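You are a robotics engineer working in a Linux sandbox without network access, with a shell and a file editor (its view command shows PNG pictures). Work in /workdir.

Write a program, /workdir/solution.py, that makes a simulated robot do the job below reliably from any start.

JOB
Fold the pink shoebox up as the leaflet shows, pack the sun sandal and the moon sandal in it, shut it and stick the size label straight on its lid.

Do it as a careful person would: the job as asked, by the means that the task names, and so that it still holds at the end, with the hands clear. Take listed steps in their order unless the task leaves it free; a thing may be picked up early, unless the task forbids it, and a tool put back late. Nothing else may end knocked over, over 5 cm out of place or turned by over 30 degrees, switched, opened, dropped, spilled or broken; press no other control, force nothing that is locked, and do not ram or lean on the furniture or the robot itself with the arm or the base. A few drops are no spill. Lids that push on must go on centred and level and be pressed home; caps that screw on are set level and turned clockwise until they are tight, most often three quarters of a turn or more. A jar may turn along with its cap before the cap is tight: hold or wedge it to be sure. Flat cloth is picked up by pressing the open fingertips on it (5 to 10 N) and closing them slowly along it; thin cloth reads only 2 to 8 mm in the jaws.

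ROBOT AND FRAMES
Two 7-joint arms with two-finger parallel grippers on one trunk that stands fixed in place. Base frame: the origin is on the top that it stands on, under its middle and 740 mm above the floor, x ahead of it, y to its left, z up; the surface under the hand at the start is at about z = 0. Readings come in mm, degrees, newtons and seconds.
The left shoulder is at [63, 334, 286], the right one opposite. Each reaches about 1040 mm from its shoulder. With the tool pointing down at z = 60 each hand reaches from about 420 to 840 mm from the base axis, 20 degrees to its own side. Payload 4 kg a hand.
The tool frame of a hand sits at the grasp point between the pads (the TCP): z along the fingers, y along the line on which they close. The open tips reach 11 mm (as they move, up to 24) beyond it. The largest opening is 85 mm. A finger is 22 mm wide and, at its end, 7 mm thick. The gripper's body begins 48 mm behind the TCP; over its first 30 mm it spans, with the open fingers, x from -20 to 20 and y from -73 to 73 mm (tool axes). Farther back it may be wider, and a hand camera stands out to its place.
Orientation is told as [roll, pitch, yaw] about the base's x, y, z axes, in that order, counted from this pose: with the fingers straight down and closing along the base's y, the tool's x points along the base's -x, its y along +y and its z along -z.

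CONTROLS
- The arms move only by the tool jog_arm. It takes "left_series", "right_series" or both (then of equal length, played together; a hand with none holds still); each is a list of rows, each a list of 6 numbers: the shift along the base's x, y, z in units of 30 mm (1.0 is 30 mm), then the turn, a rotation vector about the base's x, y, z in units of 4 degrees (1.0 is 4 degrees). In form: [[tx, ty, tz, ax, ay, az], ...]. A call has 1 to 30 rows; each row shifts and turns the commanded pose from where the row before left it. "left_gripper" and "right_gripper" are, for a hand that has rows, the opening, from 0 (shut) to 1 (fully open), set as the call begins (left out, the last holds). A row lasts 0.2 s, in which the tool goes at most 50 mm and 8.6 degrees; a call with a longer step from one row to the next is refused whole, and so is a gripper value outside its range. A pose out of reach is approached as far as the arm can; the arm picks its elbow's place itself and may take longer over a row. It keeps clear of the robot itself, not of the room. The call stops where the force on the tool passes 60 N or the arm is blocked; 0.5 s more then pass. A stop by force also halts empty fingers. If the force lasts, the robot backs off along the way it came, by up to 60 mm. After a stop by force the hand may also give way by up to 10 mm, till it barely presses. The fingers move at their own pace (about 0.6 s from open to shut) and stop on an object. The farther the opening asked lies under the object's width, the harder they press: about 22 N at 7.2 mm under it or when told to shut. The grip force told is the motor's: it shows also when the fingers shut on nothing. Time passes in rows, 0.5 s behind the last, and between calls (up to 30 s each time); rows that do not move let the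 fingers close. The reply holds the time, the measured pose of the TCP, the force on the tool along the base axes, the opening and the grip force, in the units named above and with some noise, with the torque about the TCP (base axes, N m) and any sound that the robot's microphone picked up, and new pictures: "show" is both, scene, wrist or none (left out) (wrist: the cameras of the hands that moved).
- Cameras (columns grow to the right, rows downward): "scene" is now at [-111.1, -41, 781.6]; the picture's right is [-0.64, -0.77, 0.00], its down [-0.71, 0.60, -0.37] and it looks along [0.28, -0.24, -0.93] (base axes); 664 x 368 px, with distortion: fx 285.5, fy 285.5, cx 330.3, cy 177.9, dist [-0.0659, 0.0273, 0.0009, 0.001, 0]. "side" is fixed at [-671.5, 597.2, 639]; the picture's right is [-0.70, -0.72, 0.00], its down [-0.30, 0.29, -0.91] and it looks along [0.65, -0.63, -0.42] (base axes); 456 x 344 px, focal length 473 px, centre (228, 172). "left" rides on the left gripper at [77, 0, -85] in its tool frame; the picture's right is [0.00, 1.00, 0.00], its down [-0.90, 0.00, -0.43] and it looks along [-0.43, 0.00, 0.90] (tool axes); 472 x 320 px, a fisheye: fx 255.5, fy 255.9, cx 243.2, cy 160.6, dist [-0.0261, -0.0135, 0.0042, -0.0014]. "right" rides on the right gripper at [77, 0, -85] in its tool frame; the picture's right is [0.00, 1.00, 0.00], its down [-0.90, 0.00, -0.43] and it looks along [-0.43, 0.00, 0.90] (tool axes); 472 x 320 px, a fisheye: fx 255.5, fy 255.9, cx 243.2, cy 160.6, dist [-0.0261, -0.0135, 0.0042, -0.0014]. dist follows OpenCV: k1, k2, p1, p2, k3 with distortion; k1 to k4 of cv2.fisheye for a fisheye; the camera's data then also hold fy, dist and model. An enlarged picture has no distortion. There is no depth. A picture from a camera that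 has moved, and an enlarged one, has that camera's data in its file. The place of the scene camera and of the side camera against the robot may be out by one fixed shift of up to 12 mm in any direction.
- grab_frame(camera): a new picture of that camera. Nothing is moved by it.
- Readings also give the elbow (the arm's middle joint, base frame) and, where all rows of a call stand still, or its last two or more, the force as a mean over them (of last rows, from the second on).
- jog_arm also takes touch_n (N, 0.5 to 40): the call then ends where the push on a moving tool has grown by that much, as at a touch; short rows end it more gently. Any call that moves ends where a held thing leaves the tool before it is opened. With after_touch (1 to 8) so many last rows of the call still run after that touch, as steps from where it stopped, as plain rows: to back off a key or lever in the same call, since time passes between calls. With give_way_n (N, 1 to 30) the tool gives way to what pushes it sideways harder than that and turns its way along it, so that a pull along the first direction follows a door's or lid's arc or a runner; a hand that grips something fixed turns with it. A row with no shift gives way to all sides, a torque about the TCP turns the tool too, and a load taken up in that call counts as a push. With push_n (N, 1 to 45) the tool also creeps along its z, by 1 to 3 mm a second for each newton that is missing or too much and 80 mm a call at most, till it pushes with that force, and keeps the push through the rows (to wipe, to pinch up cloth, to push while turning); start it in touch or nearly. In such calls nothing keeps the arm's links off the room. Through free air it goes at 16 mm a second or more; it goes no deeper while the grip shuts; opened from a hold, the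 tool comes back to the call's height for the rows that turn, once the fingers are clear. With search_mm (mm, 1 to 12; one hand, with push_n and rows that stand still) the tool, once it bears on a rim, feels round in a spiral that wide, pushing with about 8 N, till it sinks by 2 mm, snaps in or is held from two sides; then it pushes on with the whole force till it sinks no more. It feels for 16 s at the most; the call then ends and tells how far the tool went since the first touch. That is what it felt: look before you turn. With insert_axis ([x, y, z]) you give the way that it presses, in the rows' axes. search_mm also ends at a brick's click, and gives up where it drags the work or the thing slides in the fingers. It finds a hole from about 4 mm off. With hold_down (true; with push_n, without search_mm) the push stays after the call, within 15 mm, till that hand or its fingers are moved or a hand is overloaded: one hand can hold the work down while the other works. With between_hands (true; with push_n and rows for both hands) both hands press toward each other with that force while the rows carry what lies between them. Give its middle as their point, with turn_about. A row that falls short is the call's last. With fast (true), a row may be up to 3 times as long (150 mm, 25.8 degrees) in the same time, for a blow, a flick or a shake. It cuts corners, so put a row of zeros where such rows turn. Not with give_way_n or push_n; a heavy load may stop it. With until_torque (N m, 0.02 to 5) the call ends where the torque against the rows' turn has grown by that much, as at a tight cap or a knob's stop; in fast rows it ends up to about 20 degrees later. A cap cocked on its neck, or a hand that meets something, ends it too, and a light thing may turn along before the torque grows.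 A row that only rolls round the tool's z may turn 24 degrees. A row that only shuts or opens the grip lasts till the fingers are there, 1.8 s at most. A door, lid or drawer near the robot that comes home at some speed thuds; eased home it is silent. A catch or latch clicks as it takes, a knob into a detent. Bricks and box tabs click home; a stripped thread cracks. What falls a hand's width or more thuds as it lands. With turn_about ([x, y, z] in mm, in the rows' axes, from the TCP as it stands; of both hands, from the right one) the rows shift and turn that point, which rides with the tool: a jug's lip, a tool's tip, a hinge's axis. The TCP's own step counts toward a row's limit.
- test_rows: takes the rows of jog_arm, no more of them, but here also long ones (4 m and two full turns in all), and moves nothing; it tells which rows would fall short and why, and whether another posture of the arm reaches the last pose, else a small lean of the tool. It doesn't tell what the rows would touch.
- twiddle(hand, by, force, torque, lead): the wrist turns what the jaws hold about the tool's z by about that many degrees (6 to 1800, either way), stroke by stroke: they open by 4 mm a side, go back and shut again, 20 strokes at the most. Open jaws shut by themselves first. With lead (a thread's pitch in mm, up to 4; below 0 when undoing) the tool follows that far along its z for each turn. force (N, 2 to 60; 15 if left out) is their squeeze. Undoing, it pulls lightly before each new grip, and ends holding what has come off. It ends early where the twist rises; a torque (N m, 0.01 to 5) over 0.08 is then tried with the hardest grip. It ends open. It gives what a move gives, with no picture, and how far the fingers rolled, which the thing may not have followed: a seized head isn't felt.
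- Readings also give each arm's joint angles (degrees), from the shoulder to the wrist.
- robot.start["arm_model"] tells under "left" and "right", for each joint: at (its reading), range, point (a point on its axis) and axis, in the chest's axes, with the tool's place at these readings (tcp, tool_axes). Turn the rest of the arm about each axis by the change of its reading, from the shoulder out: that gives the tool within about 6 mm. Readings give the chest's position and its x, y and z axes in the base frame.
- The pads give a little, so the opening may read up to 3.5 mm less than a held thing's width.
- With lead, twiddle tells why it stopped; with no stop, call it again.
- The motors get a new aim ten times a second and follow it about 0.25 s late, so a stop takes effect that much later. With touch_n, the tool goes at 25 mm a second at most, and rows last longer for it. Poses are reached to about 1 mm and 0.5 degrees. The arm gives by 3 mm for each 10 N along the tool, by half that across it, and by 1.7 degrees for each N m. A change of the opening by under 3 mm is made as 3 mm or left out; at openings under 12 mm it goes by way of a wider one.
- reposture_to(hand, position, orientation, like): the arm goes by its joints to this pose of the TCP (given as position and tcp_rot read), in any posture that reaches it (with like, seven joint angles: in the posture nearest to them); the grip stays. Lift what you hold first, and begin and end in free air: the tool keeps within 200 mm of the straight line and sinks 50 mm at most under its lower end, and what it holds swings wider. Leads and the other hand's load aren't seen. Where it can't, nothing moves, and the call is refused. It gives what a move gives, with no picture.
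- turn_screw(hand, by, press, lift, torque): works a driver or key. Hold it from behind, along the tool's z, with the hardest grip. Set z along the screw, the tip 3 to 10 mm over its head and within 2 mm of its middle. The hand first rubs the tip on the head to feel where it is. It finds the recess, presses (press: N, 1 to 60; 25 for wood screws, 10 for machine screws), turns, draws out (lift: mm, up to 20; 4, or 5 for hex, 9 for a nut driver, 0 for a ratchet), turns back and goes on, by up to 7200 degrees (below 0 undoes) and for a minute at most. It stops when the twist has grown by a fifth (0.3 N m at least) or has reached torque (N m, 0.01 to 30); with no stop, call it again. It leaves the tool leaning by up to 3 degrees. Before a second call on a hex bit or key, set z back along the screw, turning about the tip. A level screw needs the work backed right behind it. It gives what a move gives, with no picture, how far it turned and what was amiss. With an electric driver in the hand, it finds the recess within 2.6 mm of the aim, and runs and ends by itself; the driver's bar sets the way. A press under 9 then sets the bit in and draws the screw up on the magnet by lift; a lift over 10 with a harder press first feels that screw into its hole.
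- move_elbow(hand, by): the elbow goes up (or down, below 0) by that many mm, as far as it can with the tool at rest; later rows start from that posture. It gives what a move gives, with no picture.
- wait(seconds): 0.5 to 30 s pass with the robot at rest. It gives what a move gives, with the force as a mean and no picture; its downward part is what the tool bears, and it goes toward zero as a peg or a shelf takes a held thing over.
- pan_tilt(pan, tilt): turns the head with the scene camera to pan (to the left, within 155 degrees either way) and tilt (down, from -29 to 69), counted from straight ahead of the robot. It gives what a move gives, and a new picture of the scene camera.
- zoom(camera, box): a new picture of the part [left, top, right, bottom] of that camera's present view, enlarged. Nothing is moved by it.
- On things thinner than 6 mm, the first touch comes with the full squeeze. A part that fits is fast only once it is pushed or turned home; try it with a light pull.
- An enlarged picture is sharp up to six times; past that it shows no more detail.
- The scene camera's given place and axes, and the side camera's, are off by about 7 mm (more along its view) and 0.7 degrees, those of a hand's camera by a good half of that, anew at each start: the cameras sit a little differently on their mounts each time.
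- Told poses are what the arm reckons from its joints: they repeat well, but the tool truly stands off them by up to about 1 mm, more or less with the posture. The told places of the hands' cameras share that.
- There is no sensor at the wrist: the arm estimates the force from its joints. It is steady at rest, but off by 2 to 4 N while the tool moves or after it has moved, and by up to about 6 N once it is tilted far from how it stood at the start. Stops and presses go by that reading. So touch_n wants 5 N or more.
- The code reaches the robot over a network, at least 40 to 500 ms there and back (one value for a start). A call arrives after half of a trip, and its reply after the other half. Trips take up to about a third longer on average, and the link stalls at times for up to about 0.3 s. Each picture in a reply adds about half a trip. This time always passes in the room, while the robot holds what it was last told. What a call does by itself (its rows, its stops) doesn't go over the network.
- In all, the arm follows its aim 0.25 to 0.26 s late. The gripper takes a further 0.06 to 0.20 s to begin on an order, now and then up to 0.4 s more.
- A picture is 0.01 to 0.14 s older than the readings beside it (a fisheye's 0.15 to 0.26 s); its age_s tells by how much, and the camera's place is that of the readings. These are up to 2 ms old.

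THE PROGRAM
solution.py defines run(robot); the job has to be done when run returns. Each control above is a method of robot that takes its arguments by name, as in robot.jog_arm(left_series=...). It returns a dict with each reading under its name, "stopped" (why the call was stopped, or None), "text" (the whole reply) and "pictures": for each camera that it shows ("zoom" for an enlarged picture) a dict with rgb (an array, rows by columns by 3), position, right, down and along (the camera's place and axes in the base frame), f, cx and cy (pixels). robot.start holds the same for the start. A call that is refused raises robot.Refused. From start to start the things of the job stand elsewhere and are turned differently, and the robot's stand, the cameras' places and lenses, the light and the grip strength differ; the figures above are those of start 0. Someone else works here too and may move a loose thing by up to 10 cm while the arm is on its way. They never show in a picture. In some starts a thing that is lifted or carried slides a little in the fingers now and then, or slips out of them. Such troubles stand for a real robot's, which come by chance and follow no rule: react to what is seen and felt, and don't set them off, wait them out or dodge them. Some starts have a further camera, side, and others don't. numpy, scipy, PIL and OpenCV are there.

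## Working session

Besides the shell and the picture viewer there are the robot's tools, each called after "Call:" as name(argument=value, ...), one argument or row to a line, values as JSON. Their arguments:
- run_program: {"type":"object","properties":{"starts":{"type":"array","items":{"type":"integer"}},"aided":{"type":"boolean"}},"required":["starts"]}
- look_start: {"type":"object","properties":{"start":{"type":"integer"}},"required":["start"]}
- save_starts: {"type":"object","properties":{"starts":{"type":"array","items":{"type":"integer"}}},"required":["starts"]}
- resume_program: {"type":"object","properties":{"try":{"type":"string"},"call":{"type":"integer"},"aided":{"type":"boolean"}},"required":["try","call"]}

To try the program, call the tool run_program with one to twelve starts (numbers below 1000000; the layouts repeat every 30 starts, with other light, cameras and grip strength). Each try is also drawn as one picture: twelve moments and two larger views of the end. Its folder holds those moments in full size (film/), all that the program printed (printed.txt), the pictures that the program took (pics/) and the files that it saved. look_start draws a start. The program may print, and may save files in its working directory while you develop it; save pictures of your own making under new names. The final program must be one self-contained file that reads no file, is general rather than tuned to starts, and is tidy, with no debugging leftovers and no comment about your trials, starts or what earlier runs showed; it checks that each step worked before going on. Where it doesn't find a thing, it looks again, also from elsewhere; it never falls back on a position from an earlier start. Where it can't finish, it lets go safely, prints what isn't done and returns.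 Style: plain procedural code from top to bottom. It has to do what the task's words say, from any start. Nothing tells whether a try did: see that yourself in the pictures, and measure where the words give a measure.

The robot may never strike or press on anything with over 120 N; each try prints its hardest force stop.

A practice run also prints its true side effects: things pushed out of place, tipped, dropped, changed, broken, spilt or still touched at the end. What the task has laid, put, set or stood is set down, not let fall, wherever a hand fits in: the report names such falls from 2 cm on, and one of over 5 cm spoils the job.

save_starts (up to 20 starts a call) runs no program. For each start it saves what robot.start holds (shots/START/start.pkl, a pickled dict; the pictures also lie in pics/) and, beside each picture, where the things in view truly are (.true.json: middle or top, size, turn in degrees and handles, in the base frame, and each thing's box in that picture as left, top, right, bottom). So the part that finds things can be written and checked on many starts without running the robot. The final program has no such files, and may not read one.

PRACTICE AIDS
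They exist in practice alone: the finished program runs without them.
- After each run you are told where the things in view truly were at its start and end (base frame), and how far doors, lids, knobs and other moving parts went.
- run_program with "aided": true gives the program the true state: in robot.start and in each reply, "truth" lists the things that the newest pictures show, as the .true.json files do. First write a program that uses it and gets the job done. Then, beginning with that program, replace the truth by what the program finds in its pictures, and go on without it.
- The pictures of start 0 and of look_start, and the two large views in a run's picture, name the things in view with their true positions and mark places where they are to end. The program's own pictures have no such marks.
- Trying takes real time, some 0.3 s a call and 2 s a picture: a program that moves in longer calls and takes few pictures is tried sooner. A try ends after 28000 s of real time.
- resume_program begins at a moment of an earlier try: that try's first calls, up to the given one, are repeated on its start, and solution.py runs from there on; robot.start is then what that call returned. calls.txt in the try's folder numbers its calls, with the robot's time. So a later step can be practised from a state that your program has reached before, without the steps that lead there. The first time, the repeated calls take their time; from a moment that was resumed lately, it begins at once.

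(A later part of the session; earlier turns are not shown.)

```bash
cd /workdir && cat src/b_arm.py
```

```text
# ---------------------------------------------------------------- the arms

SIDE = {'left': 1, 'right': -1}
SHOULDER = {'left': vec(60, 330, 285.7), 'right': vec(60, -330, 285.7)}
UPPER_ARM, FOREARM, HAND = 420.8, 314.4, 309.5
JOINT_HIGH = vec(175, 126, 175, 145, 175, 117, 175)
JOINT_LOW = vec(-175, -126, -175, 12, -175, -117, -175)
DOWN = np.diag([-1.0, 1.0, -1.0])
HEAD = vec(-110, 0, 790)
MAST = [prism(ORIGIN, [(52 * cos(a), 52 * sin(a)) for a in range(0, 360, 45)], 0, 85),
        prism(ORIGIN, rectangle(-120, 75, -34, 34), 80, 115),
        prism((vec(-5, 0, 100), turn(Y, -12)), rectangle(-25, 25, -25, 25), 0, 720),
        prism(ORIGIN, rectangle(-260, -50, -105, 105), 730, 950)]
FINGER_BALLS, HAND_BALLS = 4, 20
BULK = [0, 6, 7, 10, 11, 13, 14, 15, 17, 19, 21, 23]
CLUTTER_TOP = 75.0


def tip_reach(opening):
    """How far the fingertips stand beyond the TCP."""
    return np.sqrt(57.5 ** 2 - (opening / 2 - 5.7) ** 2) - 33.0


def tool_axes(along, across):
    """Tool axes with the fingers pointing along one direction and closing across another."""
    z = unit(along)
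    y = unit(across - z * (across @ z))
    return np.c_[np.cross(y, z), y, z]


def tip_at(point, axes, opening=0.0, x=0.0, y=0.0):
    """The tool pose that puts a spot on the end of the fingers at a point."""
    return point - axes @ vec(x, y, tip_reach(opening)), axes


def hand_balls(opening):
    """Balls (x, y, z, radius) in the tool frame that cover the hand, the fingers first."""
    pairs = [(0, opening / 2 + 2, 10, 12), (0, opening / 2 + 8, -15, 15), (0, opening / 4 + 30, -42, 18),
             (0, 50, -66, 21), (0, 22, -88, 25), (58, 28, -155, 27)]
    singles = [(0, 0, -74, 22), (0, 0, -124, 41), (-42, 0, -103, 23), (82, 0, -101, 21),
               (0, 0, -170, 40), (0, 0, -215, 40), (0, 0, -260, 48), (0, 0, -HAND, 58)]
    return np.array([(x, s * y, z, r) for x, y, z, r in pairs for s in (1, -1)] + singles, float)


def about_z(a):
    c, s, o = np.cos(a), np.sin(a), np.zeros_like(a)
    return np.stack([c, -s, o, s, c, o, o, o, o + 1], -1).reshape(np.shape(a) + (3, 3))


def about_y(a):
    c, s, o = np.cos(a), np.sin(a), np.zeros_like(a)
    return np.stack([c, o, s, o, o + 1, o, -s, o, c], -1).reshape(np.shape(a) + (3, 3))


def forward(hand, joints):
    """Elbow, wrist, TCP, tool axes and joint axes for any number of postures."""
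    s, a = SIDE[hand], np.radians(joints)
    frames = [about_z(-s * a[..., 0])]
    for i in range(1, 7):
        frames.append(frames[-1] @ (about_y(a[..., i]) if i % 2 else about_z(s * a[..., i])))
    elbow = SHOULDER[hand] + UPPER_ARM * frames[1][..., 2]
    wrist = elbow + FOREARM * frames[3][..., 2]
    spindles = [f[..., 1] if i % 2 else (s if i else -s) * f[..., 2] for i, f in enumerate(frames)]
    return elbow, wrist, wrist + HAND * frames[6][..., 2], frames[6] * (-1, -1, 1), np.stack(spindles, -2)


def postures(hand, position, axes, twist, flip):
    """Joint angles for tool poses, given the upper arm's twist and the way the wrist bends."""
    s = SIDE[hand]
    w = position - HAND * axes[..., 2] - SHOULDER[hand]
    a4 = np.arccos(np.clip((np.sum(w * w, -1) - UPPER_ARM ** 2 - FOREARM ** 2)
                           / (2 * UPPER_ARM * FOREARM), -1, 1))
    a3 = np.full_like(a4, s * np.radians(twist))
    x, y = FOREARM * np.sin(a4) * np.cos(a3), FOREARM * np.sin(a4) * np.sin(a3)
    z = UPPER_ARM + FOREARM * np.cos(a4)
    a2 = np.arccos(np.clip(w[..., 2] / np.hypot(x, z), -1, 1)) - np.arctan2(x, z)
    a1 = np.arctan2(w[..., 1], w[..., 0]) - np.arctan2(y, x * np.cos(a2) + z * np.sin(a2))
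    rest = np.swapaxes(about_z(a1) @ about_y(a2) @ about_z(a3) @ about_y(a4), -1, -2) @ (axes * (-1, -1, 1))
    a5 = np.arctan2(flip * rest[..., 1, 2], flip * rest[..., 0, 2])
    a6 = flip * np.arccos(np.clip(rest[..., 2, 2], -1, 1))
    a7 = np.arctan2(flip * rest[..., 2, 1], -flip * rest[..., 2, 0])
    return wrap(np.degrees(np.stack([-s * a1, a2, s * a3, a4, s * a5, a6, s * a7], -1)))


def follow(hand, joints, position, axes):
    """The postures that small jogs to these poses lead to, and by how much they miss them."""
    for _ in range(2):
        elbow, wrist, tcp, now, spindles = forward(hand, joints)
        pivots = np.stack([np.broadcast_to(SHOULDER[hand], tcp.shape)] * 3 + [elbow] + [wrist] * 3, 1)
        jacobian = np.concatenate([np.cross(spindles, tcp[:, None] - pivots) / 300, spindles], 2)
        error = np.c_[(position - tcp) / 300, np.cross(now, axes, axis=1).sum(2) / 2]
        square = np.swapaxes(jacobian, 1, 2) @ jacobian + 1e-4 * np.eye(6)
        joints = joints + np.degrees(jacobian @ np.linalg.solve(square, error[..., None]))[..., 0]
    return joints, 300 * np.linalg.norm(error, axis=1)


def arm_balls(hand, joints, opening=85.0):
    """Centres and radii of balls that cover the hand, the arm and what the hand carries."""
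    elbow, wrist, tcp, axes, _ = forward(hand, joints)
    local = np.vstack([hand_balls(opening), WORLD['load'][hand]])
    riding = tcp[..., None, :] + local[:, :3] @ np.swapaxes(axes, -1, -2)
    links = [wrist + share * (elbow - wrist) for share in (0.25, 0.5, 0.75, 1)]
    links += [elbow + share * (SHOULDER[hand] - elbow) for share in (0.2, 0.4, 0.6, 0.8, 1)]
    links += [np.broadcast_to(SHOULDER[hand] - drop * Z, tcp.shape) for drop in (70, 130, 190, 250)]
    centres = np.concatenate([riding[..., :HAND_BALLS, :], np.stack(links, -2), riding[..., HAND_BALLS:, :]], -2)
    radii = np.r_[local[:HAND_BALLS, 3], 45, 46, 52, 68, 56, 50, 50, 56, 66, 54, 52, 52, 52, local[HAND_BALLS:, 3]]
    return centres, radii


def gap_between(a, b):
    """The least gap between each set of balls in a and all the balls in b."""
    ours, others = np.float32(a[0]).reshape(-1, 3), np.float32(b[0]).reshape(-1, 3)
    gaps = -2 * others @ ours.T + np.sum(ours ** 2, 1) + np.sum(others ** 2, 1)[:, None]
    gaps = np.sqrt(np.abs(gaps)) - np.resize(np.float32(b[1]), (len(others), 1))
    return (gaps.min(0).reshape(a[0].shape[:-1]) - a[1]).min(-1)


def free_space(points, mast=MAST):
    """How far points are from the mast, the room and the things on the table."""
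    points = np.float32(points)
    cells = np.clip(cell_of(points) + 0.5, 0, len(GRID) - 1).astype(int)
    room = np.hypot(WORLD['elbow room'][cells[..., 1], cells[..., 0]], np.maximum(points[..., 2] - CLUTTER_TOP, 0))
    for solid in mast + list(WORLD['solids'].values()):
        room = np.minimum(room, distance_to(solid, points))
    return room


def beside_post(hand, points):
    """How far points are from the post that an arm stands on."""
    off = points - SHOULDER[hand]
    return np.sqrt(off[..., 0] ** 2 + off[..., 1] ** 2 + np.maximum(off[..., 2], 0) ** 2) - 58


def clearance(hand, balls, card, fingers_touch):
    """The least room that each posture leaves; card may be passed more closely than hard things."""
    centres, radii = np.float32(balls[0]), np.float32(balls[1])
    loose, far = np.r_[:HAND_BALLS + 7, HAND_BALLS + 13:len(radii)], np.r_[:HAND_BALLS, HAND_BALLS + 13:len(radii)]
    room = np.minimum((beside_post(hand, centres[..., far, :]) - radii[far]).min(-1),
                      (beside_post(OTHER[hand], centres[..., loose, :]) - radii[loose]).min(-1) - 8)
    body = slice(FINGER_BALLS, HAND_BALLS + 4)
    room = np.minimum(room, (centres[..., body, 2] - radii[body]).min(-1) + 8)
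    room = np.minimum(room, (free_space(centres[..., loose, :]) - radii[loose]).min(-1))
    if len(WORLD['load'][hand]):
        room = np.minimum(room, 10 - distance_to(WORLD['table'], centres[..., HAND_BALLS + 13:, :]).max(-1))
    near = np.r_[FINGER_BALLS if fingers_touch else 0:HAND_BALLS + 2, HAND_BALLS + 13:len(radii)]
    for solid in card:
        room = np.minimum(room, (distance_to(solid, centres[..., near, :]) - radii[near]).min(-1) + 12)
    return room


# ---------------------------------------------------------------- moving

def note(reply):
    if 'left_position' in reply:
        WORLD['reading'] = reply
    WORLD['clicks'] += any(line.startswith('heard') and 'click' in line for line in reply.get('text', '').split('\n'))
    return reply


def reading(hand, name):
    return np.array(WORLD['reading'][f'{hand}_{name}'], float)


def tool_pose(hand):
    axes = Rotation.from_euler('xyz', reading(hand, 'tcp_rot'), degrees=True).as_matrix() @ DOWN
    return reading(hand, 'position'), axes


def pause(seconds):
    note(WORLD['robot'].wait(seconds=seconds))


def jog_rows(start, poses, step):
    rows = []
    for pose in poses:
        shift = pose[0] - start[0]
        twist = np.degrees(Rotation.from_matrix(pose[1] @ start[1].T).as_rotvec())
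        count = int(max(np.linalg.norm(shift) / step, np.linalg.norm(twist) / 8)) + 1
        rows += [(np.r_[shift / 30, twist / 4] / count, blend(start, pose, (i + 1) / count)) for i in range(count)]
        start = pose
    return rows


def move(hand, poses, step=25.0, opening=None, **options):
    """Jog a hand through poses, by at most step mm a row. Returns why it stopped early, if it did."""
    rows = jog_rows(WORLD['aim'][hand], poses, step)
    grip = {} if opening is None else {f'{hand}_gripper': opening / 85}
    while rows:
        series = {f'{hand}_series': [row.tolist() for row, _ in rows[:30]]}
        stopped = note(WORLD['robot'].jog_arm(**series, **grip, **options))['stopped']
        grip = {}
        if stopped:
            WORLD['aim'][hand] = tool_pose(hand)
            if 'held thing' not in stopped or len(WORLD['load'][hand]):
                return stopped
            done = int(np.argmin([np.linalg.norm(pose[0] - tool_pose(hand)[0]) for _, pose in rows[:30]]))
            rows = jog_rows(WORLD['aim'][hand], [pose for _, pose in rows[min(done + 1, len(rows) - 1):]], 45)
        else:
            WORLD['aim'][hand], rows = rows[:30][-1][1], rows[30:]
    if np.linalg.norm(WORLD['aim'][hand][0] - tool_pose(hand)[0]) > 20:
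        WORLD['aim'][hand] = tool_pose(hand)
        return 'it fell short'
    return None


def set_opening(hand, opening):
    move(hand, [WORLD['aim'][hand]], opening=opening)


def joint_span(a, b):
    return np.abs((b - a) * (1.5, 1.5, 1, 1, 0.6, 0.8, 0.5)).max(-1)


def elbow_room(hand, joints, blocker):
    """How far the arm, as it is now, would be from everything in each of some postures."""
    balls = arm_balls(hand, joints, float(reading(hand, 'opening')))
    return np.minimum(clearance(hand, balls, box_solids(), False), gap_between(balls, blocker))


def free_legs(hand, starts, ends, blocker, margin):
    """Which straight joint-space legs keep the margin from everything."""
    starts, ends = np.broadcast_arrays(np.atleast_2d(starts), np.atleast_2d(ends))
    free = np.ones(len(starts), bool)
    for count in (7, int(joint_span(starts, ends).max() / 4) + 3):
        if free.any():
            joints = starts[free, None] + np.linspace(0, 1, count)[1:, None] * (ends - starts)[free, None]
            free[free] = elbow_room(hand, joints, blocker).min(1) > margin
    return free


def route(hand, start, goal, other_joints, apart):
    """Postures that lead from start to goal past everything, or None."""
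    if joint_span(start, goal) < 0.5:
        return []
    blocker = arm_balls(OTHER[hand], other_joints, float(reading(OTHER[hand], 'opening')))
    ends = arm_balls(hand, np.array([start, goal]), float(reading(hand, 'opening')))
    gaps = gap_between(ends, blocker)
    room = np.minimum(clearance(hand, ends, box_solids(), False), gaps)
    if room[1] < 0 or gaps[1] < apart:
        return None
    margin = min(25.0, room.min() - 3)
    if free_legs(hand, start, goal, blocker, margin)[0]:
        return [goal]
    random, trees = WORLD['random'], ([[start]], [[goal]])
    for spread in (12, 25, 40, 40, 55, 55):
        vias = start + random.uniform(0, 1, (500, 1)) * (goal - start) + random.normal(0, spread, (500, 7))
        vias = np.clip(vias - vec(0, spread / 2, 0, spread / 2, 0, 0, 0), JOINT_LOW + 8, JOINT_HIGH - 8)
        vias = vias[(vias[:, 1] > -40) & (np.abs(vias[:, 5]) > 12) & (elbow_room(hand, vias, blocker) > margin + 10)]
        vias = vias[np.argsort(joint_span(start, vias) + joint_span(vias, goal))[:80]]
        out, back = (branches(hand, tree, vias, blocker, margin) for tree in trees)
        for i in sorted(set(out) & set(back), key=lambda i: (len(out[i] + back[i]), i))[:1]:
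            return out[i][1:] + back[i][-2::-1]
    return None


def branches(hand, tree, vias, blocker, margin):
    """Grow a tree of paths to postures, from its root or else from its nearest end. Returns the new paths by posture."""
    nearest, paths = joint_span(vias[:, None], np.array([path[-1] for path in tree])).argmin(1), {}
    for origins in (nearest, 0 * nearest)[:1 + nearest.any()]:
        free = free_legs(hand, np.array([tree[i][-1] for i in origins]), vias, blocker, margin) if len(vias) else []
        paths.update({i: tree[origins[i]] + [vias[i]] for i in np.nonzero(free)[0]})
    tree += paths.values()
    return paths


def reposture(hand, start, goal):
    """Go along a straight joint-space leg, in pieces over which the tool keeps near a line. Returns whether it arrived."""
    track = forward(hand, start + np.linspace(0, 1, 11)[:, None] * (goal - start))[2]
    bulge = np.linalg.norm(track - np.linspace(track[0], track[-1], 11), axis=1).max()
    if bulge < 110 and track[:, 2].min() > min(track[0, 2], track[-1, 2]) - 30:
        position, axes = forward(hand, goal)[2:4]
        orientation = Rotation.from_matrix(axes @ DOWN).as_euler('xyz', degrees=True)
        try:
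            stopped = note(WORLD['robot'].reposture_to(hand=hand, position=position.tolist(),
                                                       orientation=orientation.tolist(), like=goal.tolist()))['stopped']
            WORLD['aim'][hand] = tool_pose(hand) if stopped else (position, axes)
            return not stopped
        except WORLD['robot'].Refused:
            if joint_span(start, goal) < 30:
                return False
    return reposture(hand, start, (start + goal) / 2) and reposture(hand, (start + goal) / 2, goal)


def rests(hand):
    """Ways for a hand that has nothing to do: stay, or wait high up and out of the head's view."""
    now = reading(hand, 'joint angles')
    joints = np.array([now] + [(swing, lean, 0, bend, 0, min(110, 180 - lean - bend), np.clip(now[6], -150, 150))
                               for swing in range(-160, 161, 20) for lean, bend in ((5, 90), (20, 70), (-15, 95))])
    centres, radii = arm_balls(hand, joints)
    room = clearance(hand, (centres, radii), box_solids(), False)
    costs = 0.15 * joint_span(now, joints) + np.maximum(0, 60 - room)
    costs[0] = 0
    if 'box' in WORLD:
        sight = np.linspace(HEAD, WORLD['box'][0], 10), np.linspace(0, 200, 10)
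        costs += 0.5 * np.maximum(0, -gap_between((centres[:, :HAND_BALLS + 7], radii[:HAND_BALLS + 7]), sight))
    return [{'hand': hand, 'joints': joints[i], 'balls': (centres[i:i + 1], radii), 'cost': costs[i]}
            for i in np.argsort(costs) if i == 0 or room[i] > 25]


def itinerary(goals):
    """Legs that bring both arms to their goal postures, one arm at a time, or None."""
    orders = [[(hand, goals[hand]), (OTHER[hand], goals[OTHER[hand]])] for hand in HANDS]
    for hand in HANDS:
        busy = arm_balls(OTHER[hand], np.linspace(reading(OTHER[hand], 'joint angles'), goals[OTHER[hand]], 6))
        aside = [rest['joints'] for rest in rests(hand) if gap_between(rest['balls'], busy).min() > 70]
        orders += [[(hand, joints), (OTHER[hand], goals[OTHER[hand]]), (hand, goals[hand])] for joints in aside[:1]]
    for order in orders:
        now, legs = {hand: reading(hand, 'joint angles') for hand in HANDS}, []
        for hand, goal in order:
            settled = joint_span(now[OTHER[hand]], goals[OTHER[hand]]) < 0.5
            stops = route(hand, now[hand], goal, now[OTHER[hand]], 0 if settled else 45)
            if stops is None:
                break
            legs += [(hand, a, b) for a, b in zip([now[hand]] + stops, stops)]
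            now[hand] = goal
        else:
            return legs
    return None


def way(poses, opening=0.0, cost=0.0, hands=HANDS, touch=True, **details):
    """One manner of doing a stroke: the tool poses from its start in free air to its end."""
    return {'poses': poses, 'opening': opening, 'cost': cost, 'hands': hands, 'touch': touch, **details}


def evenly(poses, count):
    """Positions and axes at even steps along a list of poses."""
    positions = np.array([pose[0] for pose in poses + poses[-1:]])
    turns = Rotation.from_matrix(np.array([pose[1] for pose in poses + poses[-1:]]))
    twists = (turns[1:] * turns[:-1].inv()).as_rotvec()
    lengths = np.linalg.norm(np.diff(positions, axis=0), axis=1) + 200 * np.linalg.norm(twists, axis=1) + 1e-6
    marks = np.interp(np.linspace(0, lengths.sum(), count), np.r_[0, np.cumsum(lengths)], np.arange(len(positions)))
    index = np.minimum(marks.astype(int), len(poses) - 1)
    share = (marks - index)[:, None]
    return (positions[index] + share * (positions[index + 1] - positions[index]),
            (Rotation.from_rotvec(share * twists[index]) * turns[index]).as_matrix())


def options(hand, ways, frame, card, from_here=False):
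    """The ways that this hand can go through, each with a posture to start in, the best first."""
    ways = [w for w in ways if w['hands'] == (hand,) or hand in w['hands'] and not len(WORLD['load'][hand])]
    if not ways:
        return []
    count = int(np.clip(max(len(jog_rows(w['poses'][0], w['poses'], 30)) for w in ways[:3]), 3, 70))
    tracks = [evenly([compose(frame, pose) for pose in w['poses']], count) for w in ways]
    positions, axes = np.array([t[0] for t in tracks]), np.array([t[1] for t in tracks])
    now = reading(hand, 'joint angles')
    seeds = [np.tile(now, (len(ways), 1))] if from_here else [
        postures(hand, positions[:, 0], axes[:, 0], twist, flip)
        for twist in (0, 30, -30, 65, -65) for flip in (1, -1)]
    index, joints = np.tile(np.arange(len(ways)), len(seeds)), np.concatenate(seeds)[:, None]
    for i in range(count):
        reached, miss = follow(hand, joints[:, -1], positions[index, i], axes[index, i])
        good = ((miss < 10) & (np.abs(reached - joints[:, -1]).max(1) < 35)
                & np.all((reached > JOINT_LOW + 2) & (reached < JOINT_HIGH - 2), 1))
        index, joints = index[good], np.concatenate([joints, reached[:, None]], 1)[good]
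        if not len(index):
            return []
    joints = joints[:, 1:]
    centres, radii = arm_balls(hand, joints, ways[0]['opening'])
    room = clearance(hand, (centres, radii), card, ways[0]['touch']).min(1)
    slack = np.minimum(joints - JOINT_LOW, JOINT_HIGH - joints).min(1)
    costs = (np.array([w['cost'] for w in ways])[index] + np.maximum(0, 35 - room)
             + np.maximum(0, vec(15, 15, 15, 6, 25, 12, 25) - slack).sum(1) + 0.1 * np.abs(joints[:, 0, 2])
             + np.maximum(0, 20 - np.abs(joints[..., 5]).min(1)) + 0.06 * joint_span(now, joints[:, 0]))
    return [{**ways[index[i]], 'hand': hand, 'joints': joints[i, 0], 'last': joints[i, -1], 'room': room[i],
             'balls': (centres[i], radii), 'cost': costs[i]} for i in np.argsort(costs) if room[i] > 8]


def pairings(ways, helps=None, frame=ORIGIN, card=None, help_card=None):
    """Pairs of a way for one hand and a way for the other that keep clear of each other, the best first."""
    card = box_solids() if card is None else card
    found = []
    for hand in HANDS:
        works = options(hand, ways, frame, card)[:60]
        if not works:
            continue
        helpers = rests(OTHER[hand]) if helps is None else options(
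            OTHER[hand], helps, frame, card if help_card is None else help_card)[:250]
        if not helpers:
            continue
        middles = np.array([h['balls'][0][len(h['balls'][0]) // 2, BULK] for h in helpers]), helpers[0]['balls'][1][BULK]
        for work in works:
            if len(found) > 5 and work['cost'] + helpers[0]['cost'] > sorted(f[0] for f in found)[5]:
                break
            rough = gap_between(middles, (work['balls'][0][::3, BULK], work['balls'][1][BULK]))
            ranks = np.array([h['cost'] for h in helpers]) + np.maximum(0, 45 - rough)
            for i in [i for i in np.argsort(ranks) if rough[i] > 12][:4]:
                gap = gap_between(helpers[i]['balls'], work['balls']).min()
                if gap > 12:
                    found.append((work['cost'] + helpers[i]['cost'] + max(0, 45 - gap), work, helpers[i]))
                    break
    return sorted(found, key=lambda pairing: pairing[0])


def get_ready(found):
    """Bring both hands to the start of the best pairing that can be reached. Returns its two ways."""
    for _, work, helper in found[:1] + found[:6]:
        legs = itinerary({w['hand']: w['joints'] for w in (work, helper)})
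        if legs is not None and all(reposture(*part) for part in legs):
            return work, helper
    raise RuntimeError('the hands find no way to the work')
```

```bash
cd /workdir && cat src/d_fold.py
```

```text
# ---------------------------------------------------------------- strokes on the box

def leg(poses, step=25.0, opening=None, rest=0.0, bear=None, then=None, limit=None):
    """A part of a stroke: poses to go through, mm a row, the opening set at its start, seconds held at its end."""
    return {'poses': poses, 'step': step, 'opening': opening, 'rest': rest, 'bear': bear, 'then': then, 'limit': limit}


def stroke(acts, cost=0.0, **details):
    """A way made of acts, each a list of legs; the two hands take turns, act by act."""
    legs = [part for act in acts for part in act]
    poses = [pose for part in legs for pose in part['poses']]
    return way(poses, max(part['opening'] or 0 for part in legs), cost, acts=acts, **details)


def sprung(angle):
    """The angle that a crease springs back to after it has been held at this one."""
    return angle * (0.4 + 0.00145 * abs(angle))


def standing_on(point, axes):
    """The pose in which the shut fingertips just touch a level surface at a point."""
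    return tip_at(point + Z * (np.abs(axes[2, :2]) @ (11, 6.5)), axes)


def hold_ways(spots, push=None):
    """Ways to press the card down at one of the spots; the fingers are stiffest against a push along their x."""
    ways = []
    for (rank, spot), spin, tilt in itertools.product(enumerate(spots), range(0, 360, 30), (0, 15, -15, 28, -28, 40, -40)):
        axes = turn(Z, spin) @ turn(Y, tilt) @ DOWN
        pose = standing_on(vec(*spot, CARD)[:3], axes)
        askew = 0 if push is None else abs(axes[:, 1] @ push)
        acts = [[leg([backed(pose, 90), shifted(pose, 3 * Z)], opening=0, then=hold_down)],
                [leg([shifted(pose, 28 * Z), backed(shifted(pose, 28 * Z), 75)])]]
        ways.append(stroke(acts, 3 * rank + abs(tilt) / 8 + 12 * askew, touch=len(spot) > 2, tag=(spot, spin, tilt)))
    return ways


def press_down(hand, force, **options):
    for _ in range(4):
        still = {f'{hand}_series': [[0] * 6] * 8}
        if not note(WORLD['robot'].jog_arm(**still, push_n=force, insert_axis=[0, 0, -1], **options))['stopped']:
            break
    WORLD['aim'][hand] = tool_pose(hand)


def press_once(hand, force, opening=None):
    """Press down, then rise by more than the arm gives under that force."""
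    press_down(hand, force)
    if opening:
        set_opening(hand, opening)
    move(hand, [shifted(WORLD['aim'][hand], (12 + 0.7 * force) * Z)], 10)
    WORLD['aim'][hand] = tool_pose(hand)


def set_tabs(out, hand):
    """Press on the wall's top with the palm, each time a little elsewhere, until the tabs click into their slots."""
    clicks, pose = WORLD['clicks'], WORLD['aim'][hand]
    for outward in (1.5, 3, 0, 4.5):
        move(hand, [shifted(pose, WORLD['box'][1] @ out * outward)], 8)
        set_opening(hand, 7.5)
        pause(0.5)
        press_once(hand, 42, 13)
        if WORLD['clicks'] > clicks:
            break


def hold_down(hand):
    press_down(hand, 18, hold_down=True)


def bear_on(hand, toward, idle):
    """Push on until the fingers bear firmly on the card's edge. Returns how much farther that took them."""
    extra = np.zeros(3)
    while np.linalg.norm(extra) < 9:
        lack = 11 - (idle - reading(hand, 'contact_force')) @ toward
        if lack < 1:
            break
        step = min(4.0, 0.7 * lack + 0.5) * toward
        move(hand, [shifted(WORLD['aim'][hand], step)], 5)
        extra += step
    return extra


def run_legs(hand, legs, frame):
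    """Go through some legs that are given in a frame. Returns whether the hand got to their end."""
    extra = np.zeros(3)
    for part in legs:
        idle = reading(hand, 'contact_force')
        poses = [shifted(compose(frame, pose), extra * np.clip(2 - k / 4, 0, 1)) for k, pose in enumerate(part['poses'])]
        if move(hand, poses, part['step'], part['opening'], **({'touch_n': part['limit']} if part['limit'] else {})):
            return False
        extra = np.zeros(3) if part['bear'] is None else bear_on(hand, WORLD['box'][1] @ part['bear'], idle)
        if part['rest']:
            pause(part['rest'])
        if part['then']:
            part['then'](hand)
    return True


def draw_back(hand):
    """Let go of the card and take the hand off it."""
    WORLD['aim'][hand] = tool_pose(hand)
    set_opening(hand, max(25.0, float(reading(hand, 'opening'))))
    move(hand, [shifted(backed(tool_pose(hand), 80), 15 * Z)], 10)


def play(work, holder):
    """Let the two hands take turns at their acts; if one is stopped, both let go."""
    for held, worked in itertools.zip_longest(holder.get('acts', []), work['acts'], fillvalue=[]):
        if not (run_legs(holder['hand'], held, WORLD['box']) and run_legs(work['hand'], worked, WORLD['box'])):
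            for w in (work, holder):
                if 'acts' in w:
                    draw_back(w['hand'])
            break
    WORLD['aim'] = {hand: tool_pose(hand) for hand in HANDS}


def perform(task, found):
    """Get ready, look again, do the task if the box is still as it was, and look at what came of it."""
    work, holder = get_ready(found)
    if look_at_box() > 15 or next_task() != task:
        return
    job = job_for(task)
    for w, ways in ((work, job['ways']), (holder, job['holds'])):
        if ways:
            w['acts'] = ways[w['number']]['acts']
    play(work, holder)
    look_at_box(job['after'], 8)


def line_up(ways, helps=None):
    """Bring a laden hand to the start of one of some ways on the box, and anew if the box is then seen elsewhere."""
    for _ in range(3):
        helped = pairings(ways, helps, WORLD['box'], [])[:3] if helps else []
        work, _ = get_ready(helped + pairings(ways, None, WORLD['box'], []))
        if look_at_box() < 15:
            return work
    raise RuntimeError('the box does not stay in its place')


def job_for(task):
    return {**task[0](*task[1:]), 'task': task, 'folds': dict(WORLD['folds'])}


def job_of(ways, holds, after, touched=(), passing=()):
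    """A piece of work: its ways, the ways to hold the box for it, and the card that each hand has to avoid."""
    swept = box_solids() + [solid for folds in passing for solid in box_solids(folds, set(PANELS) - set(touched))]
    for number, w in [*enumerate(ways), *enumerate(holds or [])]:
        w['number'] = number
    return {'do': perform, 'ways': ways, 'holds': holds, 'after': after, 'card': box_solids(but=touched), 'swept': swept,
            'spread': box_points([{}, after, *passing])}


def pusher(push, spin, tilt=0.0, lean=0.0):
    """Axes for shut fingers that push along a level direction with their narrow side, tips ahead by tilt."""
    across = np.cross(Z, push)
    return turn(push, lean) @ tool_axes(sin(tilt) * push - cos(tilt) * Z, spin * across)


def edge_at(point, axes, push):
    """The pose that puts the lowest spot of the fingertips' leading edge at a point."""
    return tip_at(point + Z * 6.5 * abs(axes[2, 1]), axes, x=11 * np.sign(axes[:, 0] @ push))


def arc_point(hinge, out, radius, angle):
    return hinge + radius * (cos(angle) * out + sin(angle) * Z)


def pry_legs(hinge, out, axes, length, angle, seconds, overhang=0.0):
    """Bear on a flat flap's edge, take it up to an angle, hold it there and ease it back."""
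    def at(points):
        return [edge_at(point, axes, -out) for point in points]

    start = hinge + (length + 12) * out
    arc = [arc_point(hinge, out, length - np.interp(a, (0, 30, 90), (6, 8, 16)), a) - Z for a in np.r_[0:angle:10, angle]]
    back = [arc_point(hinge, out, length - 14, a) for a in np.linspace(angle, sprung(angle) - 12, 4)[1:]]
    away = back[-1] + 22 * out
    return [leg(at([start + overhang * out + 85 * Z, start + overhang * out + 7 * Z, start + 7 * Z]), opening=0), leg(at([start - Z, arc[0]]), 5, bear=-out),
            leg(at(arc[1:]), 6, rest=seconds), leg(at(back + [away, away + (85 - away[2]) * Z]), 15)]


def pry_ways(hinges, out, turns):
    ways = []
    for hinge, spin, lean in itertools.product(hinges, (1, -1), (0, 12, -12, 25, -25)):
        axes = pusher(-out, spin, lean=lean)
        legs = [part for ahead, *arc in turns for part in pry_legs(hinge + ahead * out, out, axes, *arc)]
        ways.append(stroke([legs], abs(lean), tag=(spin, lean)))
    return ways


def pinch_on(name, folds, spot, out, spin, lean=0.0):
    """The pose, in the box's frame, in which the fingertips pinch a panel at a spot of the flat blank."""
    axes = turn(Z, lean) @ tool_axes(-out, spin * Z)
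    return compose(panel_poses({**WORLD['folds'], **folds})[name], tip_at(vec(*spot, CARD / 2), axes))


LID = ('lid', 'tuck', ('wing', 1), ('wing', -1))


def front_wall_job(angle=163):
    ways = pry_ways([vec(u, -WALL_V, 0) for u in (35, -35)], -Y, [(0, 67.6, angle, 8)])
    moving = ('front', ('front ear', 1), ('front ear', -1))
    return job_of(ways, hold_ways([(0, 35), (0, 20)], Y), {'front': sprung(angle) - 8, moving[1]: -28, moving[2]: -28}, moving, [{'front': angle}])


def tuck_lift_job(angle=142):
    ways = pry_ways([vec(0, TUCK_V, 0)], Y, [(0, TUCK_END - TUCK_V, angle, 2)])
    return job_of(ways, hold_ways([(0, 150), (0, 170)], Y), {'tuck': sprung(angle)}, ['tuck'], [{'tuck': angle}])


def back_wall_job(angle=143):
    """Lead the lid by its tuck flap: lever it off the table, then push the wall up and over with it."""
    ways, start = [], WORLD['folds']['tuck']
    for spin, lean, lever in itertools.product((1, -1), (0, 15, -15, 30, -30), (30, 20)):
        def at(path):
            return [pinch_on('tuck', {'back': back, 'lid': slope - back, 'tuck': stand - slope},
                             (0, TUCK_END - 22), Y, spin, lean) for back, slope, stand in path]

        grip, low = at([(0, 0, start)]), start - lever
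        tent = [(a, -np.degrees(np.arcsin(0.55 * sin(a))), low) for a in (0, 15, 30, 45)]
        end = at([(120, 45, 85), (sprung(angle) - 10, 32, 85)])
        legs = [leg([backed(grip[0], 70)] + grip, opening=40), leg(grip, opening=0),
                leg(at([(a, a, start + (88 - start) * a / 75) for a in (15, 30, 45, 60, 75)]), 15, rest=3),
                leg(at([(a, a, low + 0.8 * a) for a in (60, 45, 30, 15, 0)]), 15), leg(at(tent), 4),
                leg(at([(65, -10, 70), (90, 15, 80), (120, 40, 85), (angle, 52, 85)]), 10, rest=5),
                leg(end, 12), leg(end[-1:], opening=45), leg([backed(end[-1], 60)])]
        ways.append(stroke([legs], abs(lean) / 2 + (30 - lever) / 2, tag=(spin, lean, lever)))
    moving = LID + ('back', ('back ear', 1), ('back ear', -1))
    after = {'back': sprung(angle) - 19, 'lid': -52, 'tuck': 50}
    return job_of(ways, hold_ways([(0, -15), (0, -28)], Y), after, moving, [{'back': angle, 'lid': 52 - angle, 'tuck': 30}])


def ear_job(wall, side, angle=148):
    name, end = (wall + ' ear', side), 1 if wall == 'back' else -1
    ways, start = [], WORLD['folds'][name]
    for spin, lean in itertools.product((1, -1), (0, 15, -15, 30, -30)):
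        def at(angles):
            return [pinch_on(name, {name: a, wall: 88}, (side * 120, end * 104), end * Y, spin, lean) for a in angles]

        grip = shifted(*at([start]), 56 * end * (cos(WORLD['folds'][wall]) - cos(88)) * Y)
        back = at(np.linspace(angle, sprung(angle), 4)[1:])
        legs = [leg([backed(grip, 60), grip], opening=30), leg([grip], opening=0),
                leg(at(np.r_[start:angle:15, angle]), 12, rest=3), leg(back, 12),
                leg(back[-1:], opening=30), leg([backed(back[-1], 60)])]
        ways.append(stroke([legs], abs(lean) / 2, tag=(spin, lean)))
    return job_of(ways, hold_ways([(-side * 45, 0), (-side * 125, 0)]), {name: sprung(angle)}, [name], [{name: angle}])


def side_of(side):
    return [(name, side) for name in ('outer', 'rim', 'inner')]


def squared_by(side):
    """The folds that a finished side holds at a right angle."""
    return side_of(side) + ['front', 'back', ('front ear', side), ('back ear', side)]


def side_crease_job(side):
    """Start the creases of a side: first the two at the wall's top, then the one at its foot."""
    roll = INNER_U - SIDE_U
    ways = pry_ways([vec(side * SIDE_U, 0, 0)], side * X, [(roll, INNER_END - SIDE_U - roll, 130, 1.5), (0, roll + 1, 86, 2, 45)])
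    return job_of(ways, hold_ways([(-side * 40, 0)], X), dict(zip(side_of(side), (45, 0, 58))), side_of(side),
                  [dict(zip(side_of(side), (90, 0, 58)))])


def ear_holds(side):
    """Ways to hold the box by a back ear so that the back wall stands upright."""
    name, ways = ('back ear', side), []
    for spin, lean in itertools.product((1, -1), (0, 15, -15, 30, -30)):
        grip, held = (pinch_on(name, folds, (side * 116, 100), Y, spin, lean) for folds in ({}, {'back': 91}))
        ways.append(stroke([[leg([backed(grip, 60), grip], opening=30), leg([grip], opening=0), leg([held], 8)],
                            [leg([held], opening=30), leg([backed(held, 60)])]], abs(lean) / 3, tag=(spin, lean)))
    return ways


def side_roll_job(side):
    """One finger stands the outer wall up while the other turns the inner wall down; the palm sets the tabs."""
    ways, out, start = [], side * X, WORLD['folds']['outer', side]
    for spin, lean, slant, end in itertools.product((1, -1), (0, 12, -12, 24, -24), (42, 36), (1, -1)):
        def at(point, tilt, lean, opening, below=0):
            """The outer finger's pad lies on a point and reaches so far beyond it."""
            axes = tool_axes(-sin(tilt) * out - cos(tilt) * Z, spin * out)
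            return tip_at(point + below * axes[:, 2], axes @ turn(Y, spin * side * lean), opening, y=spin * opening / 2)

        def astride(height, opening):
            return at(hinge + (1 if opening > 8 else 1.4) * out + height * Z, 0, 30 * end, opening)

        hinge = vec(side * SIDE_U, 22 * end, 0)
        arc = [at(arc_point(hinge + gap * out, out, 73.5, a), slant, lean, 30, 10)
               for a, gap in zip(np.linspace(start, 90, 5), (13, 10, 8, 7, 7))]
        upright = [at(hinge + out + height * Z, tilt, lean + (30 * end - lean) * (1 - tilt / slant), 30)
                   for tilt, height in ((30, 64), (20, 62), (10, 60), (0, 58))]
        legs = [leg([backed(arc[0], 70), arc[0]], 12, opening=30), leg(arc + upright + [astride(34, 30)], 8, limit=35),
                leg([astride(30, 13), astride(22, 13), astride(19, 7.5)], 10, opening=13, then=partial(set_tabs, out)),
                leg([astride(110, 7.5)], 12, opening=30)]
        ways.append(stroke([legs], abs(lean) / 2 + 42 - slant, tag=(spin, lean, slant, end)))
    holds = ear_holds(-side) if WORLD['folds']['outer', -side] < 80 else hold_ways([(-side * 86, 0, 69.7)], X)
    return job_of(ways, holds, dict.fromkeys(squared_by(side), 90), side_of(side), [dict(zip(side_of(side), (90, 0, 90)))])


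def tuck_holds(side):
    """Ways to hold the lid, and the box with it, by the tuck flap."""
    ways = []
    for u, spin, lean, bend in itertools.product((45, 15), (1, -1), (0, 15, -15, 30, -30, 45, -45), (0, 15, -15)):
        grip = pinch_on('tuck', {}, (side * u, TUCK_END - 25), Y, spin, lean)
        grip = compose(swung(place(grip, Z * tip_reach(0)), X, bend), grip)
        ways.append(stroke([[leg([backed(grip, 70), grip], opening=45), leg([grip], opening=0)],
                            [leg([grip], opening=45), leg([backed(grip, 70)])]],
                           abs(lean) / 4 + abs(bend) + (45 - u) / 10, tag=(u, spin, lean, bend)))
    return ways


def wing_job(side, angle=162):
    """Hook a finger under a wing and take it over, while the other hand holds the lid."""
    name, out, ways = ('wing', side), side * X, []
    lid, start = panel_poses(WORLD['folds'])['lid'], WORLD['folds']['wing', side]
    hinge = vec(side * WING_U, 200, CARD / 2)
    for spin, lean, tilt in itertools.product((1, -1), (30, 15, 45, 0), (38, 30)):
        def at(path):
            poses = []
            for radius, a in path:
                axes = pusher(-out, spin, np.interp(a, (60, 160), (tilt, 15))) @ turn(X, -spin * side * lean)
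                poses.append(compose(lid, tip_at(arc_point(hinge, out, radius, a), axes, x=11 * np.sign(axes[:, 0] @ -out))))
            return poses

        under = at([(75, start - 20), (51, start - 24)])
        back = at([(48, a) for a in np.linspace(angle, sprung(angle) - 20, 5)[1:]])
        legs = [leg([backed(under[0], 70)] + under, opening=0),
                leg(at([(48, a) for a in np.r_[start - 10:angle:15, angle]]), 8, rest=5),
                leg(back + [backed(back[-1], 60)], 15)]
        ways.append(stroke([legs], abs(lean - 25) / 3 + 38 - tilt, tag=(spin, lean, tilt)))
    return job_of(ways, tuck_holds(-side), {name: sprung(angle) - 6}, [name], [{name: 90}, {name: angle}])


def touching(point, normal, axes, leading):
    """The pose in which shut fingertips rest on a surface, with their edge that faces one way over a point."""
    corners = np.array([(x, y, 0) for x in (11, -11) for y in (6.5, -6.5)]) @ axes.T
    edge = axes[:, :2] @ ((11, 6.5) * np.clip(4 * leading @ axes[:, :2], -1, 1))
    return tip_at(point - edge - normal * ((corners - edge) @ normal).min(), axes)


def on_back(name, spot, folds, axes, leading, off=0.0):
    """The pose in which the fingertips touch the outer face of a panel."""
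    panel = panel_poses({**WORLD['folds'], **folds})[name]
    return touching(place(panel, (*spot, -off)), -panel[1][:, 2], axes, leading)


def raise_lid_job():
    """A finger behind the tuck flap brings the lid up and forward."""
    ways, lid, tuck = [], WORLD['folds']['lid'], WORLD['folds']['tuck']
    for spin, lean, tilt in itertools.product((1, -1), (0, 15, -15, 30, -30), (20, 35)):
        def at(a, off=0.0):
            axes = pusher(-Y, spin, tilt - np.interp(a, (-50, 0), (0, 20)), lean)
            return on_back('tuck', (0, TUCK_V + 35), {'lid': a, 'tuck': tuck + min(20, (a - lid) / 2)}, axes, -Y, off)

        legs = [leg([backed(at(lid, 18), 60), at(lid, 18)], opening=0),
                leg([at(a) for a in np.linspace(lid, 56, 9)], 10, rest=3),
                leg([at(40), at(25), at(12, 8), backed(at(12, 8), 40)], 12)]
        ways.append(stroke([legs], abs(lean) / 2 + (tilt - 20) / 5, tag=(spin, lean, tilt)))
    return job_of(ways, None, {'lid': 20, 'tuck': tuck}, LID)


def back_stops():
    """Ways to set the open fingers behind the back wall, so that the box cannot slide away."""
    ways = []
    for spin, lean, tilt in itertools.product((1, -1), (0, 20, -20, 40, -40), (10, 25, 45)):
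        axes = pusher(-Y, spin, tilt, lean)
        stop = tip_at(vec(0, WALL_V + 1, 54 - 25 * sin(abs(lean))), axes, 50, x=11 * np.sign(axes[:, 0] @ -Y))
        near = shifted(stop, 15 * Y)
        acts = [[leg([backed(near, 80), near], opening=50), leg([stop], 6)], [leg([near, backed(near, 80)])]]
        ways.append(stroke(acts, abs(lean) / 3 + tilt / 8, tag=(spin, lean, tilt)))
    return ways


def tuck_in_job():
    """A finger on the tuck flap's back curls it under the lid and leads it in behind the front wall."""
    ways, lid, tuck = [], WORLD['folds']['lid'], WORLD['folds']['tuck']
    for spin, lean, tilt in itertools.product((1, -1), (0, 20, -20, 40, -40), (15, 30, 45)):
        def at(lid, tuck, off=0.0):
            edge = 1 if lid + tuck > 90 + tilt else -1
            return on_back('tuck', (0, TUCK_V + 33 - 11 * edge), {'lid': lid, 'tuck': tuck},
                           pusher(Y, spin, tilt, lean), edge * Y, off)

        path = list(np.linspace((lid, tuck), (max(lid, 40), 122), 7)) + [(52, 122), (62, 118), (71, 107)]
        legs = [leg([backed(at(lid, tuck, 15), 70), at(lid, tuck, 15)], opening=0)] + [leg([at(*p) for p in path[i:i + 2]], 6) for i in range(0, 10, 2)]
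        legs += [leg([at(71, 107, 20), backed(at(71, 107, 20), 70)], 10)]
        ways.append(stroke([legs], abs(lean) / 3 + abs(tilt - 20) / 5, tag=(spin, lean, tilt)))
    return job_of(ways, back_stops(), {'lid': 68, 'tuck': 100}, LID)


def press_lid_job():
    ways = []
    for spin, tilt in itertools.product(range(0, 360, 45), (0, 15, -15, 30, -30)):
        arc = [on_back('lid', (0, TUCK_V - 22), {'lid': a}, turn(Z, spin) @ turn(Y, tilt) @ DOWN, 0 * Y)
               for a in np.linspace(min(WORLD['folds']['lid'], 80) - 10, 88, 4)]
        legs = [leg([backed(arc[0], 40), arc[0]], opening=0), leg(arc, 5, then=partial(press_once, force=15)),
                leg([backed(arc[0], 40)], 15)]
        ways.append(stroke([legs], abs(tilt) / 2, tag=(spin, tilt)))
    return job_of(ways, None, {'lid': 90, 'tuck': 90}, LID)
```

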